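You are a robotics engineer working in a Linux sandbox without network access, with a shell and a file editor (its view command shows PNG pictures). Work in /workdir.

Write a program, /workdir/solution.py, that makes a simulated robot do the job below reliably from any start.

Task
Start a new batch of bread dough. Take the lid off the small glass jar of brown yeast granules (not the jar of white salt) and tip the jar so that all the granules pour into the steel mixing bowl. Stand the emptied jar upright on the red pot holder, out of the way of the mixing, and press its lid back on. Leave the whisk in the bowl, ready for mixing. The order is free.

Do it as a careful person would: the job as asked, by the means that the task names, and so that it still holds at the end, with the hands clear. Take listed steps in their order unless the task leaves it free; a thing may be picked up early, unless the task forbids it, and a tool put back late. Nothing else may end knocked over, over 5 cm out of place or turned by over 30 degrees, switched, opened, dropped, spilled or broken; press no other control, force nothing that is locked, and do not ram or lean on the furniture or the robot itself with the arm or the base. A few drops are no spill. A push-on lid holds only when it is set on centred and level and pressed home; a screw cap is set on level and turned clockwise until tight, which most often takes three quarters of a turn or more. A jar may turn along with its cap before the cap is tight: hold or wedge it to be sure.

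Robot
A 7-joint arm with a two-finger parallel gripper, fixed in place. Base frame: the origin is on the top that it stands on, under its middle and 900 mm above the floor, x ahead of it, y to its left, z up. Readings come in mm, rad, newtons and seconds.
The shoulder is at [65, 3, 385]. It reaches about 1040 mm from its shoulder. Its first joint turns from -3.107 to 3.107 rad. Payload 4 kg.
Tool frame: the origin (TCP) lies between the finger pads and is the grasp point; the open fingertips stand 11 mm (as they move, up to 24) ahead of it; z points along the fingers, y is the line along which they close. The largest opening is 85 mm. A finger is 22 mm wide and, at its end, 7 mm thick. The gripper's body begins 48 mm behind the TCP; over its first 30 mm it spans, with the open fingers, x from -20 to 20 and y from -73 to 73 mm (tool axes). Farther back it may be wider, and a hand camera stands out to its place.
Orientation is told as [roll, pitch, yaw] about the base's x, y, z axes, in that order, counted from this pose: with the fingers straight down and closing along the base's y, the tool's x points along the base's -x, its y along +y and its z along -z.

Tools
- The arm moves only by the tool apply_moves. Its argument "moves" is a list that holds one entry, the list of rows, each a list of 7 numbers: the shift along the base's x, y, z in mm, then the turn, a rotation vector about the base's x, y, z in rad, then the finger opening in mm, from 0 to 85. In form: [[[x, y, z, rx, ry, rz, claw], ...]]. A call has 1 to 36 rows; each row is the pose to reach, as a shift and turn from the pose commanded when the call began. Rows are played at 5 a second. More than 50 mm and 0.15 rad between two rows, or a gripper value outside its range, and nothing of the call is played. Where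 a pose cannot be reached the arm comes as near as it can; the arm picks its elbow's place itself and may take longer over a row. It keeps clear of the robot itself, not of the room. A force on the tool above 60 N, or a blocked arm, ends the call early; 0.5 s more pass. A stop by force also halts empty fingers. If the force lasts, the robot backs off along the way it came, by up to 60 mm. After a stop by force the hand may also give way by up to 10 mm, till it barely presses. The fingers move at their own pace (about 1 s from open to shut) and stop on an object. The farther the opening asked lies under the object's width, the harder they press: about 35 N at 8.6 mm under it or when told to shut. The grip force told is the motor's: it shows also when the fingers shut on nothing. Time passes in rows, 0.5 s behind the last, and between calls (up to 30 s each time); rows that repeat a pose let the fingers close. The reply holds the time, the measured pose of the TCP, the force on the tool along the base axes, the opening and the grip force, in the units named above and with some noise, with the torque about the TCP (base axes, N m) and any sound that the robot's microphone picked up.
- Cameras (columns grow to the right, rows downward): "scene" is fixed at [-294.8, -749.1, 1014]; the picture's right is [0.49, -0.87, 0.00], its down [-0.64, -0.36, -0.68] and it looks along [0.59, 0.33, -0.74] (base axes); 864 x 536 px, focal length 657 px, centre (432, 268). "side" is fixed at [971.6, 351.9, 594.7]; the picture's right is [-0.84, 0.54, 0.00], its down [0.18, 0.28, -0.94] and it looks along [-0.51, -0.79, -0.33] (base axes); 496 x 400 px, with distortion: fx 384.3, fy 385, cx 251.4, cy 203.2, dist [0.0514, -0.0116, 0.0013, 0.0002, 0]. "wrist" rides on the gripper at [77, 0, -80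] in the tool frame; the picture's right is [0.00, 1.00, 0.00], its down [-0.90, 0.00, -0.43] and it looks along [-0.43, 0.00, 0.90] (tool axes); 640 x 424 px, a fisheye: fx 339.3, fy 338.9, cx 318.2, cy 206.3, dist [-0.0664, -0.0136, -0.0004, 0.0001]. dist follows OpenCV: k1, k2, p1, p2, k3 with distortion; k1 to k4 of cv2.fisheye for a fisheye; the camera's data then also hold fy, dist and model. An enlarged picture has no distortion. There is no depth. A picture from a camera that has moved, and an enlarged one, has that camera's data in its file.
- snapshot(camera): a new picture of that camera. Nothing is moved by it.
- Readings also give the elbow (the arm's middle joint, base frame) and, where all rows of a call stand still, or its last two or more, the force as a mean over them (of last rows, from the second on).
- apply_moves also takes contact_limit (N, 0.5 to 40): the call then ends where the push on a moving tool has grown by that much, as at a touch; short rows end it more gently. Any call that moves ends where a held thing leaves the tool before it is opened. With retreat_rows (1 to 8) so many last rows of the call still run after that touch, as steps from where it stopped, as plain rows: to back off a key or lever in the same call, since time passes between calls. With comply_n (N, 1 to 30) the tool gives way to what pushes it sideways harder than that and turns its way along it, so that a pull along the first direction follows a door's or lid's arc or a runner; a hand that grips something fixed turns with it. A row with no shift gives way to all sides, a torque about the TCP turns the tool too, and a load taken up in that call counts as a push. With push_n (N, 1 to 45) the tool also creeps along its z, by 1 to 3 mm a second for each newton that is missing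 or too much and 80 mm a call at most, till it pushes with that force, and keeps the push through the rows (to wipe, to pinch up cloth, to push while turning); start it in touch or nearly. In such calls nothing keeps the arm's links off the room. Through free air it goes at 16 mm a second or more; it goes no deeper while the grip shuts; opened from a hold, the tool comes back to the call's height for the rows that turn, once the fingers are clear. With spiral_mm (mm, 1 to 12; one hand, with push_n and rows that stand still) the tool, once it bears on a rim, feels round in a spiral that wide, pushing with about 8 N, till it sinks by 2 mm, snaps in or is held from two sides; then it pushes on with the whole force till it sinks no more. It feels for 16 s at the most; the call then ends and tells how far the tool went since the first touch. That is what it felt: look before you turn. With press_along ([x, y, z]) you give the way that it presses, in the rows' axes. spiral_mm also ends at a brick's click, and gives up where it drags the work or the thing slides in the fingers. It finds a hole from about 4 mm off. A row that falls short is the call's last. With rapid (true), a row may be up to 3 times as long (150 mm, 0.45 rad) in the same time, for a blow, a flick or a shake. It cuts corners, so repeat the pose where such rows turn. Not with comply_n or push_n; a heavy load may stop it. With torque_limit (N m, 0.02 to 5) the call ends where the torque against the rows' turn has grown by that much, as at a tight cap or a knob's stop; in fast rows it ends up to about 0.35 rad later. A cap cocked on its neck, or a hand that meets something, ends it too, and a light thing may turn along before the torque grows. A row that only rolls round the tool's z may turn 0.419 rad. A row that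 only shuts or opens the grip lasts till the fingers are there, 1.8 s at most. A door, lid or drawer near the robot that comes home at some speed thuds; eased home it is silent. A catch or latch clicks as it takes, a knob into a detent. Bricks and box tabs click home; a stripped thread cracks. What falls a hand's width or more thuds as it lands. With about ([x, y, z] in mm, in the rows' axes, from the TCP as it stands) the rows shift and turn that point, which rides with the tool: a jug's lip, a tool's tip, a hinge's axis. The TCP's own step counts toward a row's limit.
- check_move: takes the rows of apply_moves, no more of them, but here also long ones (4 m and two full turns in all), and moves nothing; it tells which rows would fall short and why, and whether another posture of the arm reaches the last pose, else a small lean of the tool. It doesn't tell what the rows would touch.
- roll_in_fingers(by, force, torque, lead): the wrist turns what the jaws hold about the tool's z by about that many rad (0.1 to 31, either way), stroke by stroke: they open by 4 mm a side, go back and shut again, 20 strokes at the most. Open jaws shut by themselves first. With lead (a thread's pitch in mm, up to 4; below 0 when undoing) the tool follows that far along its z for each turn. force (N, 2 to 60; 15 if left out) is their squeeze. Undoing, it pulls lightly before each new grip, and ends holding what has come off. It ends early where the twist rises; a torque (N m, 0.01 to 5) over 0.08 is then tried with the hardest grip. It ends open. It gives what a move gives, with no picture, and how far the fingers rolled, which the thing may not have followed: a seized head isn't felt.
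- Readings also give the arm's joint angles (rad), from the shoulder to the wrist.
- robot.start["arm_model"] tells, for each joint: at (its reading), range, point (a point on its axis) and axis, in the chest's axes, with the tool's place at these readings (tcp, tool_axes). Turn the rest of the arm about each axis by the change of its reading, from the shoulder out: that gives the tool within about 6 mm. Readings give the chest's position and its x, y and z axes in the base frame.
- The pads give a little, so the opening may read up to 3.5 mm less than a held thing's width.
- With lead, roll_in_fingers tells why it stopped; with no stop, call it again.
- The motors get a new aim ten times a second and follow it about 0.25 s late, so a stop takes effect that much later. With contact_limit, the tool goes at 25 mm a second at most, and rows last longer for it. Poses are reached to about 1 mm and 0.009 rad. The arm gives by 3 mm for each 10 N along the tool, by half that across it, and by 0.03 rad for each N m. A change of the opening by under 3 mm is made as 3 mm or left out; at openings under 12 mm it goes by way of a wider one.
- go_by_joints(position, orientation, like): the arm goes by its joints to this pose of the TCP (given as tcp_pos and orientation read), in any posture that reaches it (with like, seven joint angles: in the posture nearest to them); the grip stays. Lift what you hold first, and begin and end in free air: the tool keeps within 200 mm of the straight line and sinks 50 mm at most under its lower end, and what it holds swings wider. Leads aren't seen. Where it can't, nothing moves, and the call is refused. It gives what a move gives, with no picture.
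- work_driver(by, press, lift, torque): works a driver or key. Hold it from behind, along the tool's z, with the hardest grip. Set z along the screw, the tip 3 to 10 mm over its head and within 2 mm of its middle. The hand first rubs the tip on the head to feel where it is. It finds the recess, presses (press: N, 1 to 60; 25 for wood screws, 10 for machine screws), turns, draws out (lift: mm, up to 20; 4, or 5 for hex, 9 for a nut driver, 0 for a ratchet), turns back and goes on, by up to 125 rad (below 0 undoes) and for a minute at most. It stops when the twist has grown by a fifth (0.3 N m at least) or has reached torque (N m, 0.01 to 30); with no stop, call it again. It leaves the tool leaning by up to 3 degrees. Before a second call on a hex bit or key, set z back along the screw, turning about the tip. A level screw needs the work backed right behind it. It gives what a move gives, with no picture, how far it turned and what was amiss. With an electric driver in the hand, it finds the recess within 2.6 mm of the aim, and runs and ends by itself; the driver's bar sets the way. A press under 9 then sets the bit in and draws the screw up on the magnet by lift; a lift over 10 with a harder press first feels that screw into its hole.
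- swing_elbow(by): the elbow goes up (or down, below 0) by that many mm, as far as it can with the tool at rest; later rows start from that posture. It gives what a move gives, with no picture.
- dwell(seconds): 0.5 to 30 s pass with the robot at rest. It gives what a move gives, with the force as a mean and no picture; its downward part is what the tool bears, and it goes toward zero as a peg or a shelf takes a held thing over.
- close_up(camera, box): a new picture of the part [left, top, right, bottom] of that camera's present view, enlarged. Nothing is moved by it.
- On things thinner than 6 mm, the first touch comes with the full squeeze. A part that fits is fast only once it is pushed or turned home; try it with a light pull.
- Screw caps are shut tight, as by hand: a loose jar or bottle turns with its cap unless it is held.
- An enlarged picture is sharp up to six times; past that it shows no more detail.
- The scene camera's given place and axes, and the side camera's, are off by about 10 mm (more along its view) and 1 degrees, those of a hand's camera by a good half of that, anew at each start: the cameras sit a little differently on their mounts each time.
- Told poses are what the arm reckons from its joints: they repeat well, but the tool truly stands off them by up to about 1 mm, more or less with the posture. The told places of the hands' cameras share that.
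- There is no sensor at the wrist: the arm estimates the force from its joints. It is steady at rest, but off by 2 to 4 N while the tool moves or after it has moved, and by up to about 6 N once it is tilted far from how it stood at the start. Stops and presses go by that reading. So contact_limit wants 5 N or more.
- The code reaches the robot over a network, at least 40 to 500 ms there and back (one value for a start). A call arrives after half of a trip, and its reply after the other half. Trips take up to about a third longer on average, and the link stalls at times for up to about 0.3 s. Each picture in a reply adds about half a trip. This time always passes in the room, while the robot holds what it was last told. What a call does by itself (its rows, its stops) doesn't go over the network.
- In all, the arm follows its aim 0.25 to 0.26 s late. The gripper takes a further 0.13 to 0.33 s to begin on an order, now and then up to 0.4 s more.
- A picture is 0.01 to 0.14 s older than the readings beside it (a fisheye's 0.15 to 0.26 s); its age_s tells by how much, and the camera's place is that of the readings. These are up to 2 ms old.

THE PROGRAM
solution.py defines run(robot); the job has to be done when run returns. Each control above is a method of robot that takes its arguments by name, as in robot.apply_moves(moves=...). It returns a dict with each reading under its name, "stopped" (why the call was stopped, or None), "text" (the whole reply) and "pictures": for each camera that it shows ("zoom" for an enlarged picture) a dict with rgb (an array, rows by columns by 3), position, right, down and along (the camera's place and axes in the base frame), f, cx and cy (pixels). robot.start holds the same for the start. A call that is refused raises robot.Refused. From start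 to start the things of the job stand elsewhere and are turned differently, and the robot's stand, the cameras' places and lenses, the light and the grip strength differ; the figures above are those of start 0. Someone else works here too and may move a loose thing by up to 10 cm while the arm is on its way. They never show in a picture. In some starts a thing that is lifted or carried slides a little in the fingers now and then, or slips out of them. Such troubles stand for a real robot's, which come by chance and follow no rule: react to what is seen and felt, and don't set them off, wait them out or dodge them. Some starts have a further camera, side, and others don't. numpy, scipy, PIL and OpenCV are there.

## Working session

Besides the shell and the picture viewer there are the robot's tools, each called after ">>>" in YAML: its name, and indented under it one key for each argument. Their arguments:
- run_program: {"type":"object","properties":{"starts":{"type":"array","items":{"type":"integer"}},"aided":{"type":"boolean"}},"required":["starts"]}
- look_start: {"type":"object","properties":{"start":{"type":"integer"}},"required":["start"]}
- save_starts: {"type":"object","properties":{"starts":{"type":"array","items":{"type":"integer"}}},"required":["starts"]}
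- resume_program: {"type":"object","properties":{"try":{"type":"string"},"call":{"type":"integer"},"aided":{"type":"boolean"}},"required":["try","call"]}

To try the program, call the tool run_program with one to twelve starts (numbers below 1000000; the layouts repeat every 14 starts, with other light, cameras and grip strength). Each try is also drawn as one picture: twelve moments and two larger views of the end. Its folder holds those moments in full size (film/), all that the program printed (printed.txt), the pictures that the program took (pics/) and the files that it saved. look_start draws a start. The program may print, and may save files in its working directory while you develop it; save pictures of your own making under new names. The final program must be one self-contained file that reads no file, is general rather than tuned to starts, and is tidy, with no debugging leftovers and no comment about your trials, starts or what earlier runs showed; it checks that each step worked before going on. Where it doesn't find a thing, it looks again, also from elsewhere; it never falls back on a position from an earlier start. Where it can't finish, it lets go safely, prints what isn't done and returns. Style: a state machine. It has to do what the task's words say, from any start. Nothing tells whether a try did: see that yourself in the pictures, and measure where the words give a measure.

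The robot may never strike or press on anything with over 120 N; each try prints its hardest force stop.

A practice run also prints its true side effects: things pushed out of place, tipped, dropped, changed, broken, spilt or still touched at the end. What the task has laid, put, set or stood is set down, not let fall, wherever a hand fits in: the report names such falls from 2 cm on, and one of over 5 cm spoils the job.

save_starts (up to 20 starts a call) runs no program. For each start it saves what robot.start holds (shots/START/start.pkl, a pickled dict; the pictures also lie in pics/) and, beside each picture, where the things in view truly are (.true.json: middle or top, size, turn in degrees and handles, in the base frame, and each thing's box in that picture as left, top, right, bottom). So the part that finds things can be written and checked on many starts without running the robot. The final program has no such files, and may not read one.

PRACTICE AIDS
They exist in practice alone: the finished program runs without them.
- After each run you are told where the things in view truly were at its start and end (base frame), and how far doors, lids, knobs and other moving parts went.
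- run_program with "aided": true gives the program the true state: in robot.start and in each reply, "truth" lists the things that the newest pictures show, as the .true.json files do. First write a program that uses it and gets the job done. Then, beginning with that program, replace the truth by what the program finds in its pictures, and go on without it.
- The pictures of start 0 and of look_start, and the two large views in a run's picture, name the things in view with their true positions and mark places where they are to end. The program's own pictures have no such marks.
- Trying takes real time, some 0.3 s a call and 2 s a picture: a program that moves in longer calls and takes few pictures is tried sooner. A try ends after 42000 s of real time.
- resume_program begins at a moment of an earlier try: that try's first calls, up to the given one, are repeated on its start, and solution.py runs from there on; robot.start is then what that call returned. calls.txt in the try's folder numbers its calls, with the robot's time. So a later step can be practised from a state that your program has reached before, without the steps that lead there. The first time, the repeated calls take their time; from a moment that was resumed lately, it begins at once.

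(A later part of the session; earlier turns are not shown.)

```bash
cd /workdir; ls; ls runs dev; echo; cat dev/motion.py; echo ------; cat solution.py
```

```text
dev
pics
runs
shots
solution.py
start0
dev:
__pycache__
kin0.py
lib0.py
mont.py
motion.py
plan0.py

runs:
002_start7
003_start4
004_start12
004_start4
004_start8
005_start4
006_start12
006_start4
007_start0
007_start1
007_start12
007_start2
007_start4
007_start5
007_start8
007_start9
008_start4
009_start5
010_start4
011_start4
012_start4
013_start8
014_start5
015_start5
016_start2
016_start7

import numpy as np
from scipy.spatial.transform import Rotation

UP = np.array([0.0, 0.0, 1.0])
SHOULDER = np.array([60.0, 0.0, 385.0])
UPPER_ARM, FOREARM, HAND = 420.8, 314.3, 309.5
WRIST_NEAR, WRIST_FAR, WRIST_BEND = 245.0, 735.0, 2.04
OPEN = 85.0
ZERO_POSE = np.diag([-1.0, 1.0, -1.0])


def turn(vector):
    return Rotation.from_rotvec(vector).as_matrix()


def turn_between(R_from, R_to):
    return Rotation.from_matrix(R_to @ R_from.T).as_rotvec()


def wrap(angle):
    return (angle + np.pi) % (2 * np.pi) - np.pi


def heading(azimuth):
    return np.array([np.cos(azimuth), np.sin(azimuth), 0.0])


def at(xy, z):
    return np.array([xy[0], xy[1], z], float)


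def polar(point):
    dx, dy = point[0] - SHOULDER[0], point[1] - SHOULDER[1]
    return np.hypot(dx, dy), np.arctan2(dy, dx)


def hand_axes(azimuth, tilt, roll=0.0):
    return (turn([0, 0, azimuth]) @ turn([0, -tilt, 0]) @ np.diag([1.0, -1.0, -1.0]) @ turn([0, 0, roll]))


def elbow_up(p, R):
    wrist = p - HAND * R[..., 2] - SHOULDER
    radius = np.hypot(wrist[..., 0], wrist[..., 1])
    span = np.hypot(radius, wrist[..., 2])
    d = np.clip(span, 120.0, UPPER_ARM + FOREARM - 0.1)
    q1 = np.arctan2(wrist[..., 1], wrist[..., 0])
    q2 = np.arctan2(radius, wrist[..., 2]) - np.arccos((UPPER_ARM**2 + d * d - FOREARM**2) / (2 * UPPER_ARM * d))
    q4 = np.pi - np.arccos((UPPER_ARM**2 + FOREARM**2 - d * d) / (2 * UPPER_ARM * FOREARM))
    return q1, q2, q4, span


def reach_margin(p, R):
    q1, q2, q4, span = elbow_up(p, R)
    forearm = np.stack([np.sin(q2 + q4) * np.cos(q1), np.sin(q2 + q4) * np.sin(q1), np.cos(q2 + q4)], -1)
    bend = np.arccos(np.clip((forearm * R[..., 2]).sum(-1), -1, 1))
    return np.minimum(np.minimum(WRIST_FAR - span, span - WRIST_NEAR), (WRIST_BEND - bend) * 200)


def postures(p, R):
    q1, q2, q4, _ = elbow_up(p, R)
    rest = (turn([0, 0, q1]) @ turn([0, q2 + q4, 0])).T @ R @ np.diag([-1.0, -1.0, 1.0])
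    a, b, c = Rotation.from_matrix(rest).as_euler("ZYZ", suppress_warnings=True) if False else Rotation.from_matrix(rest).as_euler("ZYZ")
    both = [np.array([q1, q2, 0, q4, -a, b, -c]), np.array([q1, q2, 0, q4, wrap(np.pi - a), -b, wrap(np.pi - c)])]
    return sorted(both, key=lambda q: abs(q[4]) + 0.6 * abs(q[6]))


def hand_spheres(opening):
    h = opening / 2
    balls = [(0, s * y, z, r) for s in (1, -1)
             for y, z, r in ((h + 4, 10, 12), (h + 7, -12, 14), (0.55 * h + 29, -42, 20), (0.3 * h + 35, -66, 21))]
    balls += [(0, 0, -85, 42), (0, 0, -120, 42)] + [(0, 0, -z, 48) for z in (160, 200, 240, 280, 310)]
    balls += [(82, 0, -90, 24), (55, 0, -110, 15), (58, 25, -167, 28), (58, -25, -167, 28),
              (-45, 0, -98, 22), (-45, 0, -125, 22)]
    return np.array(balls, float)


def bowl_gap(centres, radii, bowl):
    rho = np.hypot(centres[..., 0] - bowl[0], centres[..., 1] - bowl[1])
    z = centres[..., 2]
    rim = np.hypot(rho - 125, z - 121) - 5
    wall = np.where(z < 121, np.abs(np.hypot(rho, z - 110) - 121), 1e3)
    return np.minimum(np.minimum(rim, wall), z - 4) - radii


def line(p0, R0, p1, R1, step=40.0, angle=0.12):
    spin = turn_between(R0, R1)
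    n = max(1, int(np.ceil(max(np.linalg.norm(p1 - p0) / step, np.linalg.norm(spin) / angle))))
    return [(p0 + (p1 - p0) * i / n, turn(spin * i / n) @ R0) for i in range(1, n + 1)]


def through(poses, step=40.0, angle=0.12):
    return [pose for a, b in zip(poses, poses[1:]) for pose in line(*a, *b, step, angle)]


def plan_pour(bowl, jar_in_hand, grip_tilt, side):
    """jar_in_hand: 4x4-like (origin of the jar's foot, axes) in the tool frame"""
    foot, axes = jar_in_hand
    radius, azimuth = polar(bowl)
    ring = np.array([heading(a) for a in np.linspace(0, 2 * np.pi, 24, endpoint=False)]) * 35
    mouth = foot + (ring + 74 * UP) @ axes.T
    jar = np.vstack([mouth, foot + ring @ axes.T])
    balls = np.vstack([hand_spheres(70), np.c_[jar, np.zeros(len(jar))]])
    for back in range(0, 80, 5):
        poses = []
        for roll in np.radians(np.arange(0, 166, 3)):
            R = hand_axes(azimuth, np.interp(roll, [0, 1.2], [grip_tilt, np.radians(80)]), side * roll)
            axis = R @ axes[:, 2]
            across = R @ [0, 1, 0] * 0 + np.cross(UP, heading(azimuth)) * np.sign(np.cross(UP, heading(azimuth)) @ (hand_axes(azimuth, 1.4, side * 1.5) @ axes[:, 2]))
            rim = mouth @ R.T
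            weight = np.exp(-(rim[:, 2] - rim[:, 2].min()) / 4 + (rim @ across) / 40)
            lip = weight @ rim / weight.sum()
            p = at(bowl, 0) - back * heading(azimuth) - 10 * across - lip
            z = np.arange(330.0, 60.0, -2.0)
            gap = bowl_gap(at(p, 0) + balls[:, :3] @ R.T + z[:, None, None] * UP, balls[:, 3], bowl).min(1)
            blocked = np.flatnonzero(gap < 16)
            p[2] = max(z[blocked[0] - 1] if len(blocked) else z[-1], 105 - lip[2])
            poses.append((p, R, p + lip, np.degrees(np.arccos(min(1,axis[2]))), np.degrees(roll)))
        if min(reach_margin(p, R) for p, R, *_ in poses) > 12:
            return poses, back
------
import sys,os,time
sys.path.insert(0,'/workdir/dev')
from lib0 import *
from motion import *
def moment(p,R):
    q1,q2,q4,_=elbow_up(p,R); return 2.315*np.sin(q2)+1.106*np.sin(q2+q4)+.453*(R[:,2]@heading(q1))
def run(robot):
    a=Arm(robot); a.quiet=True; a.q=True; a.grip=0
    a.move(at(a.p,260)); R=hand_axes(0,np.radians(78))
    for r in (900,930,945,955,965,975,985,995):
        a.move(np.array([60+r,0,260.]),R,step=20); e=[]
        for z,st in ((230,5),(260,5),(230,15),(260,15)):
            a.move(np.array([60+r,0,z]),step=st); e.append(round(a.last['tcp_pos'][2]-z,1))
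        print(r,round(moment(a.p,R),3),e,a.last['joint angles'],a.last['contact_force'])
        if abs(e[-1])>8 or a.last['stopped']: break
    a.move(np.array([800,0,260.]),step=20)
```

```bash
cd /workdir; cat dev/lib0.py; echo ------; cat dev/plan0.py; echo -----; cat dev/mont.py
```

```text
import numpy as np, cv2, pickle
from scipy.spatial.transform import Rotation as Rot
np.set_printoptions(precision=2,suppress=True,linewidth=160)
R0=np.diag([-1.,1.,-1.])
def rz(a): return Rot.from_rotvec([0,0,a]).as_matrix()
def rv(v): return Rot.from_rotvec(v).as_matrix()
def rlog(R): return Rot.from_matrix(R).as_rotvec()
def toR(o): return Rot.from_euler('xyz',o).as_matrix()@R0
def toO(R): return Rot.from_matrix(R@R0.T).as_euler('xyz').tolist()
def hand(az,tilt,roll=0.):
    "fingers tilted from straight down toward azimuth az, camera on top"
    return rz(az)@rv([0,-tilt,0])@np.diag([1.,-1.,-1.])@rz(roll)
KNOWN={'t','tcp_pos','orientation','contact_force','mean force','ft_torque','opening','gripper_force','joint angles','elbow',"joints allow a turn about the tool's z of",'chest position','chest axes'}
class Arm:
    q=False
    def __init__(s,robot):
        s.r=robot; s.last=robot.start; s.grip=85.; s.p=np.array(s.last['tcp_pos'],float); s.R=toR(s.last['orientation'])
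    def pose(s): return np.array(s.last['tcp_pos'],float),toR(s.last['orientation'])
    quiet=False
    def show(s,tag=""):
        if s.quiet and not tag and not s.last["stopped"] and 'heard' not in s.last['text']: return
        l=s.last; print(tag,l['t'],l['tcp_pos'],l['orientation'],'F',l['contact_force'],'T',l['ft_torque'],'g',l['opening'],l['gripper_force'],*([l['joint angles']] if s.q else []),*[x[:70] for x in l['text'].split('\n') if x.split(':')[0] not in KNOWN])
    def move(s,p=None,R=None,grip=None,step=40.,turn=0.13,hold=0,tag='',**kw):
        p=s.p if p is None else np.array(p,float); R=s.R if R is None else R
        if grip is not None: s.grip=grip
        while True:
            d=p-s.p; w=rlog(R@s.R.T)
            n=max(1,int(np.ceil(max(np.linalg.norm(d)/step,np.linalg.norm(w)/turn))))
            k=min(n,36-hold)
            rows=[list(d*i/n)+list(w*i/n)+[s.grip] for i in range(1,k+1)]
            rows+= [rows[-1]]*hold
            s.last=s.r.apply_moves(moves=[[[float(x) for x in r] for r in rows]],**kw)
            s.show(tag)
            if s.last['stopped']:
                s.p,s.R=s.pose(); return False
            s.p=s.p+d*k/n; s.R=rv(w*k/n)@s.R
            if k==n: return True
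    def joints(s,p,R,like=None):
        kw={} if like is None else dict(like=[float(x) for x in like])
        s.last=s.r.go_by_joints(position=[float(x) for x in p],orientation=toO(R),**kw); s.p=np.array(p,float); s.R=R; s.show('joints')
def truth(robot,cam='scene',names=('dried yeast jar','lid','whisk'),r=None):
    r=r or robot.snapshot(camera=cam)
    T={t['name']:t for t in r['truth']}
    print('   TRUTH',[(n,T[n]['centre'],T[n].get('yaw'),T[n].get('tilt')) for n in names if n in T])
    return T
def box_of(pic,p,half):
    d=np.array(p)-pic['position']; z=d@pic['along']; u=pic['cx']+pic['f']*(d@pic['right'])/z; v=pic['cy']+pic['f']*(d@pic['down'])/z
    h=half*pic['f']/z
    return [int(u-h),int(v-h),int(u+h),int(v+h)]
L1,L2,L3=420.8,314.3,309.5
SH=np.array([60.,0,385.])
def ik(p,R,flip=None):
    w=p-L3*R[:,2]-SH; r=np.hypot(*w[:2]); d=np.hypot(r,w[2])
    if not 245<d<733: return None
    q1=np.arctan2(w[1],w[0]); q4=np.pi-np.arccos((L1*L1+L2*L2-d*d)/(2*L1*L2))
    q2=np.arctan2(r,w[2])-np.arccos((L1*L1+d*d-L2*L2)/(2*L1*d))
    M=(rz(q1)@rv([0,q2+q4,0])).T@R@np.diag([-1.,-1,1])
    a,b,c=Rot.from_matrix(M).as_euler('ZYZ')
    wr=lambda x:(x+np.pi)%(2*np.pi)-np.pi
    s=[np.array([q1,q2,0,q4,-a,b,-c]),np.array([q1,q2,0,q4,wr(np.pi-a),-b,wr(np.pi-c)])]
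    return s[flip] if flip is not None else min(s,key=lambda q:abs(q[4])+.3*abs(q[6]))
def path(s,poses,tag='',hold=0,**kw):
    while poses:
        part,poses=poses[:36-hold],poses[36-hold:]
        rows=[[float(x) for x in list(p-s.p)+list(rlog(R@s.R.T))+[s.grip]] for p,R in part]
        s.last=s.r.apply_moves(moves=[rows+[rows[-1]]*hold],**kw); s.show(tag)
        if s.last['stopped']: s.p,s.R=s.pose(); return False
        s.p,s.R=part[-1]
    return True
Arm.path=path
------
import sys; sys.path.insert(0,'/workdir/dev')
from lib0 import *
import json,glob
def spheres(op):
    h=op/2
    S=[(0,s*(h+4),10,12) for s in (1,-1)]+[(0,s*(h+7),-12,14) for s in (1,-1)]+[(0,s*(h*.55+29),-42,20) for s in (1,-1)]+[(0,s*(h*.3+35),-66,21) for s in (1,-1)]
    S+=[(0,0,-85,42),(0,0,-120,42)]+[(0,0,-z,48) for z in (160,200,240,280,310)]
    S+=[(82,0,-90,24),(55,0,-110,15),(58,25,-167,28),(58,-25,-167,28),(-45,0,-98,22),(-45,0,-125,22)]
    return np.array(S,float)
def bowl_gap(P,r,b):
    rho=np.hypot(P[...,0]-b[0],P[...,1]-b[1]); z=P[...,2]
    rim=np.hypot(rho-125,z-121)-5
    wall=np.where(z<121,np.abs(np.hypot(rho,z-110)-121),1e3)
    return np.minimum(np.minimum(rim,wall),z-4)-r
def reach(p,R):
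    w=p-L3*R[...,2]-SH; r=np.hypot(w[...,0],w[...,1]); d=np.hypot(r,w[...,2])
    dd=np.clip(d,110,734.9)
    q4=np.pi-np.arccos((L1*L1+L2*L2-dd*dd)/(2*L1*L2)); q2=np.arctan2(r,w[...,2])-np.arccos((L1*L1+dd*dd-L2*L2)/(2*L1*dd))
    f=np.stack([np.sin(q2+q4)*w[...,0]/r,np.sin(q2+q4)*w[...,1]/r,np.cos(q2+q4)],-1)
    q6=np.arccos(np.clip((f*R[...,2]).sum(-1),-1,1))
    return np.minimum(np.minimum(735-d,d-245),(2.04-q6)*200)
def layout(s):
    T={}
    for f in glob.glob(f'/workdir/shots/{s}/pics/*.true.json'):
        for t in json.load(open(f))['things']: T[t['name']]=t
    return T
def wframe(az,e):  # columns: head direction, left, up
    return Rot.from_euler('ZY',np.stack(np.broadcast_arrays(az,e),-1).reshape(-1,2)).as_matrix()
def search(H,yaw,b,ts):
    out=[]
    W0=wframe(yaw,-0.06)[0]
    az,rho=[x.ravel() for x in np.meshgrid(np.radians(np.arange(0,360,10)),np.radians(np.arange(-70,71,10)))]
    for psi in np.radians([40,55,70]):
      hc=np.array([93*np.sin(psi),110-93*np.cos(psi)]); rim=np.array([-122,137.]); e=np.arctan2(rim[1]-hc[1],hc[0]-rim[0])
      W=wframe(az,e)@Rot.from_rotvec(np.outer(rho,[1,0,0])).as_matrix()
      C=np.stack([b[0]+hc[0]*np.cos(az),b[1]+hc[0]*np.sin(az),hc[1]+0*az],-1)
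      for t in ts:
        for cam in (0,np.pi):
          for s in (-40,-20,0,20,30):
            R=hand(yaw,np.radians(t),cam); g=H+s*W0[:,0]; p=g-(10-6*abs(np.sin(np.radians(t))))*R[:,2]
            S=spheres(50); zc=((p+S[8:,:3]@R.T)[:,2]-S[8:,3]).min()
            m0=min(reach(p,R),reach(p+[0,0,80],R))
            if m0<8 or zc<20: continue
            Rr=W0.T@R; pr=W0.T@(p-H)-[200,0,0]
            R1=W@Rr; p1=C+W@pr
            m1=np.minimum(reach(p1,R1),reach(p1+[0,0,70],R1))
            gap=bowl_gap(p1[:,None]+np.einsum('nij,kj->nki',R1,S[:,:3]),S[:,3],b).min(1)
            sc=np.minimum(m1-8,25)*.5+np.minimum(gap,15)+min(m0-8,25)*.5-abs(np.degrees(rho))*.1-abs(t)*.1-np.degrees(psi)*.1
            sc[(m1<8)|(gap<5)]-=1000
            i=sc.argmax()
            out.append((round(sc[i],1),dict(t=t,cam=round(cam),s=s,psi=round(np.degrees(psi)),az=round(np.degrees(az[i])),rho=round(np.degrees(rho[i])),m0=round(m0),m1=round(m1[i]),gap=round(gap[i]),tilt=round(np.degrees(np.arccos(-R1[i,2,2]))))))
    return max(out,key=lambda o:o[0])
if __name__=='__main__':
  for s in range(14):
    T=layout(s); w=T['whisk']; b=np.array(T['steel mixing bowl']['centre']); H=np.array(w['handles'][0])
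    print(s,round(np.hypot(b[0]-60,b[1])),*search(H,np.radians(w['yaw']),b,range(-50,51,10)))
    baz=np.arctan2(b[1],b[0]-60)
    print('    regrasp',*search(SH*[1,1,0]+[500*np.cos(baz),500*np.sin(baz),14],baz,b,range(-50,51,10)))
-----
import sys,cv2,numpy as np
# mont.py out cols height files...
out,cols,h=sys.argv[1],int(sys.argv[2]),int(sys.argv[3])
ims=[]
for f in sys.argv[4:]:
    im=cv2.imread(f); s=h/im.shape[0]; im=cv2.resize(im,None,fx=s,fy=s,interpolation=cv2.INTER_AREA if s<1 else cv2.INTER_CUBIC)
    cv2.putText(im,'/'.join(f.replace('/pics','').split('/')[-2:])[:-4],(3,13),0,0.45,(0,255,0),1); ims.append(im)
rows=[ims[i:i+cols] for i in range(0,len(ims),cols)]
rows=[np.hstack(r) for r in rows]; W=max(r.shape[1] for r in rows)
cv2.imwrite(out,np.vstack([np.pad(r,((0,0),(0,W-r.shape[1]),(0,0))) for r in rows]))
```

>>> resume_program:
  try: "runs/016_start7"
  call: 17
  aided: true

```text
start 7: the program ran to its end; ended at 84 s after 32 calls; force stops 1, the hardest at 60 N; side effects: yeast jar is still touched; picture: runs/017_start7/film.png
truly, at the start (base frame, mm): dried yeast jar middle [750.0, 0.0, 37.0], turned 180.0 degrees; steel mixing bowl middle [1053.0, 31.0, 63.0], turned -83.0 degrees; pot holder middle [449.0, 15.0, 6.0], turned 78.0 degrees; whisk middle [795.0, -229.0, 27.0], turned 180.0 degrees; lid middle [750.0, 0.0, 77.0], turned 180.0 degrees
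truly, at the end (base frame, mm): dried yeast jar middle [807.0, 0.0, 240.0], turned -180.0 degrees; steel mixing bowl middle [1053.0, 31.0, 63.0], turned -83.0 degrees; pot holder middle [449.0, 15.0, 6.0], turned 78.0 degrees; whisk middle [795.0, -229.0, 27.0], turned 180.0 degrees; lid middle [778.0, -85.0, 13.0], turned 180.0 degrees; kitchen scale tare button middle [986.0, -167.0, 19.0], slid to -0.0 (shut 0.0, open 2.0); kitchen scale middle [1045.0, -250.0, 9.0], turned -177.0 degrees
truly, parts that move: kitchen scale tare button slides from 0 (shut) to 2 (open) mm: -0 at the start, -0 to -0 on the way, -0 at the end; middle bench cupboard drawer slides from 0 (shut) to 475 (open) mm: 0 at the start, 0 to 0 on the way, 0 at the end; top left bench unit drawer slides from 0 (shut) to 475 (open) mm: 0 at the start, 0 to 0 on the way, 0 at the end; dial turns from 0 (shut) to 355 (open) degrees: 0 at the start, 0 to 0 on the way, 0 at the end
900 3.307 [-0.3, -0.4, 0.1, -0.6] [0.007, 1.155, 0.021, 1.243, 0.01, -0.62, -0.026] [0.3, -0.6, -6.2]
930 3.43 [-0.2, -0.1, 0.0, -0.4] [0.007, 1.21, 0.021, 1.093, 0.012, -0.522, -0.03] [-0.2, -0.4, -6.2]
945 3.492 [-0.3, -0.3, 0.4, -0.4] [0.005, 1.241, 0.021, 1.007, 0.012, -0.469, -0.031] [-0.1, -0.6, -6.7]
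955 3.533 [-1.0, -0.2, 0.5, 0.0] [0.007, 1.264, 0.021, 0.949, 0.012, -0.435, -0.031] [0.7, -0.4, -4.1]
965 3.574 [0.5, 0.8, 0.6, 2.7] [0.005, 1.283, 0.021, 0.883, 0.014, -0.386, -0.033] [1.3, -0.1, -5.3]
975 3.615 [0.7, 0.2, -0.5, 8.8] [0.003, 1.302, 0.019, 0.819, 0.017, -0.344, -0.035] [0.7, 1.0, -3.8]
```

```bash
cd /workdir; ls runs/016_start2 runs/016_start2/pics runs/016_start7/pics runs/013_start8/pics runs/012_start4/pics; cat runs/016_start7/calls.txt | cut -c1-150 | head -40
```

```text
runs/012_start4/pics:
012_wrist.json
012_wrist.png
021_wrist.json
021_wrist.png
022_zoom.json
022_zoom.png
024_wrist.json
024_wrist.png
025_zoom.json
025_zoom.png
029_wrist.json
029_wrist.png
034_wrist.json
034_wrist.png
035_side.json
035_side.png
036_zoom.json
036_zoom.png
038_side.json
038_side.png

runs/013_start8/pics:
000_scene.json
000_scene.png
000_side.json
000_side.png
000_wrist.json
000_wrist.png
003_wrist.json
003_wrist.png
004_zoom.json
004_zoom.png
006_wrist.json
006_wrist.png
007_zoom.json
007_zoom.png
008_side.json
008_side.png
010_zoom.json
010_zoom.png
011_zoom.json
011_zoom.png

runs/016_start2:
calls.txt
film
film.png
pics
printed.txt
solution.py

runs/016_start2/pics:
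000_scene.json
000_scene.png
000_side.json
000_side.png
000_wrist.json
000_wrist.png
015_wrist.json
015_wrist.png
016_zoom.json
016_zoom.png
025_wrist.json
025_wrist.png
027_side.json
027_side.png
030_wrist.json
030_wrist.png
031_zoom.json
031_zoom.png
033_wrist.json
033_wrist.png
034_zoom.json
034_zoom.png
036_wrist.json
036_wrist.png
038_zoom.json
038_zoom.png
040_wrist.json
040_wrist.png
041_zoom.json
041_zoom.png
044_wrist.json
044_wrist.png
045_zoom.json
045_zoom.png
049_wrist.json
049_wrist.png
055_wrist.json
055_wrist.png
061_wrist.json
061_wrist.png
070_wrist.json
070_wrist.png
071_zoom.json
071_zoom.png
075_wrist.json
075_wrist.png
084_wrist.json
084_wrist.png

runs/016_start7/pics:
000_scene.json
000_scene.png
000_side.json
000_side.png
000_wrist.json
000_wrist.png
015_wrist.json
015_wrist.png
016_zoom.json
016_zoom.png
026_wrist.json
026_wrist.png
028_side.json
028_side.png
031_wrist.json
031_wrist.png
032_zoom.json
032_zoom.png
034_wrist.json
034_wrist.png
035_zoom.json
035_zoom.png
038_wrist.json
038_wrist.png
039_zoom.json
039_zoom.png
041_wrist.json
041_wrist.png
042_zoom.json
042_zoom.png
045_wrist.json
045_wrist.png
046_zoom.json
046_zoom.png
050_wrist.json
050_wrist.png
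056_wrist.json
056_wrist.png
062_wrist.json
062_wrist.png
1 7.7 s go_by_joints
2 9.2 s apply_moves
3 10.8 s apply_moves
4 12.7 s apply_moves
5 14.0 s apply_moves
6 15.3 s apply_moves
7 16.9 s apply_moves
8 18.4 s apply_moves
9 19.8 s apply_moves
10 21.3 s apply_moves
11 22.8 s apply_moves
12 22.9 s snapshot
13 23.1 s close_up
14 27.8 s go_by_joints
15 29.1 s apply_moves
16 31.2 s apply_moves
17 33.0 s apply_moves
18 34.8 s apply_moves
19 39.0 s apply_moves
20 39.2 s snapshot
21 41.2 s apply_moves
22 41.4 s snapshot
23 46.1 s apply_moves
24 46.3 s snapshot
25 46.5 s close_up
26 48.9 s apply_moves
27 49.0 s snapshot
28 49.4 s close_up
29 51.7 s apply_moves
30 51.9 s snapshot
31 52.1 s close_up
32 55.5 s apply_moves
33 55.6 s snapshot
34 55.9 s close_up
35 59.6 s apply_moves
36 59.7 s snapshot
37 60.0 s close_up
38 66.5 s apply_moves
39 68.1 s apply_moves
40 68.2 s snapshot
```

```bash
cd /workdir; mkdir -p /tmp/v; P=runs/016_start2/pics; python3 dev/mont.py /tmp/v/a.png 4 300 $P/015_wrist.png $P/016_zoom.png $P/025_wrist.png $P/030_wrist.png $P/031_zoom.png $P/033_wrist.png $P/034_zoom.png $P/036_wrist.png $P/038_zoom.png $P/040_wrist.png $P/041_zoom.png $P/044_wrist.png $P/045_zoom.png $P/049_wrist.png $P/055_wrist.png $P/061_wrist.png $P/070_wrist.png $P/071_zoom.png $P/075_wrist.png $P/084_wrist.png; cat runs/016_start2/solution.py
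```

```text
import sys,os,time
sys.path.insert(0,'/workdir/dev')
from lib0 import *
from motion import *
def run(robot):
    a=Arm(robot); a.quiet=True; a.q=True
    T={t['name']:t for t in robot.start['truth']}
    j=at(T['dried yeast jar']['centre'],0); b=at(T['steel mixing bowl']['centre'],0); pad=at(T['pot holder']['centre'],0)
    r,az=polar(j)
    def jump(p,R): a.joints(p,R,postures(p,R)[0])
    def down(c,h,az,tilt):
        R=hand_axes(az,tilt); return at(c,h)-R@[77,0,-80],R
    tilt=np.clip(np.arcsin((r-530)/HAND),0.3,0.55)
    R=hand_axes(az,tilt); g=j+[0,0,83]-12*R[:,2]
    jump(g+[0,0,200],R); a.move(g+[0,0,50]); a.move(g,step=12); a.move(grip=0,hold=2)
    a.move(g+[0,0,100],step=150,hold=2,rapid=True)
    L=j+95*heading(az-1.3); gl=L+[0,0,19]-12*R[:,2]
    a.move(gl+[0,0,150]); a.move(gl+[0,0,12]); a.move(gl-[0,0,5],step=3,contact_limit=6); a.move(grip=85,hold=1); a.move(a.p+[0,0,150])
    a.move(*down(j,260,az,0.3)); T=truth(robot,'wrist'); robot.close_up(camera='wrist',box=[240,70,400,230]); j=at(T['dried yeast jar']['centre'],0); L=at(T['lid']['centre'],0)
    t=np.radians(60); R=hand_axes(az,t); g=j+[0,0,44]-4*R[:,2]
    jump(g+[0,0,160],R); a.move(g+[0,0,70]-20*heading(az)); a.move(g,step=12); a.move(grip=0,hold=2,tag='grip')
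    inhand=(R.T@(j-g),R.T)
    P,back=plan_pour(b,inhand,t,1); P=[x[:2] for x in P]
    a.move(at(g,205)); a.move(at(P[0][0],205),P[0][1],step=25,tag='over'); 
    robot.snapshot(camera='wrist')
    a.move(*P[0],step=15)
    s=robot.snapshot(camera='side')['pictures']['side']
    for k in (0,20,28,36,44):
        a.path(P[k+1:{0:21,20:29,28:37,36:45,44:99}[k]],tag=f'pour {k}')
        robot.snapshot(camera='wrist'); robot.close_up(camera='side',box=box_of(s,b+[-30,0,130],190))
    a.path(P[::-2]+[P[0]],tag='back'); a.move(at(a.p,205)); robot.snapshot(camera='wrist')
    rp,ap=polar(pad); spot=pad+max(0,262-rp)*heading(ap); rp=max(rp,262)
    d=np.arccos(np.clip((rp**2+268**2-360**2)/(2*rp*268),-1,1))
    R=hand_axes(ap-d,t); g=spot+[0,0,12]-R@inhand[0]
    a.move(at(j,205),hand_axes(az,t),tag='mid'); a.move(at(g,205),R,tag='pad'); a.move(g+[0,0,15]); robot.snapshot(camera='wrist'); a.move(g-[0,0,6],step=3,contact_limit=6)
    a.move(grip=85,hold=2); a.move(a.p+[0,0,70]-15*heading(ap-d),step=12); a.move(a.p+[0,0,120]); T=truth(robot,'wrist')
    r,az=polar(L); R=hand_axes(az,0); g=L+[0,0,31]
    jump(g+[0,0,220],R); a.move(g+[0,0,40]); a.move(g,step=12); a.move(grip=0,hold=2); a.move(g+[0,0,200])
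    p,R=down(spot,310,ap+np.pi/2,0); a.move(p,R,tag='look'); T=truth(robot,'wrist'); robot.close_up(camera='wrist',box=[250,0,390,140])
    j=at(T['dried yeast jar']['centre'],0)
    a.move(j+[0,0,170]); a.move(j+[0,0,125],hold=1); robot.snapshot(camera='wrist'); a.move(j+[0,0,100],step=3,contact_limit=8)
    a.move(grip=85,hold=2); a.move(j+[0,0,145]); a.move(grip=0,hold=2); a.move(j+[0,0,110],step=3,contact_limit=28); a.move(j+[0,0,250]); truth(robot,'wrist')
```

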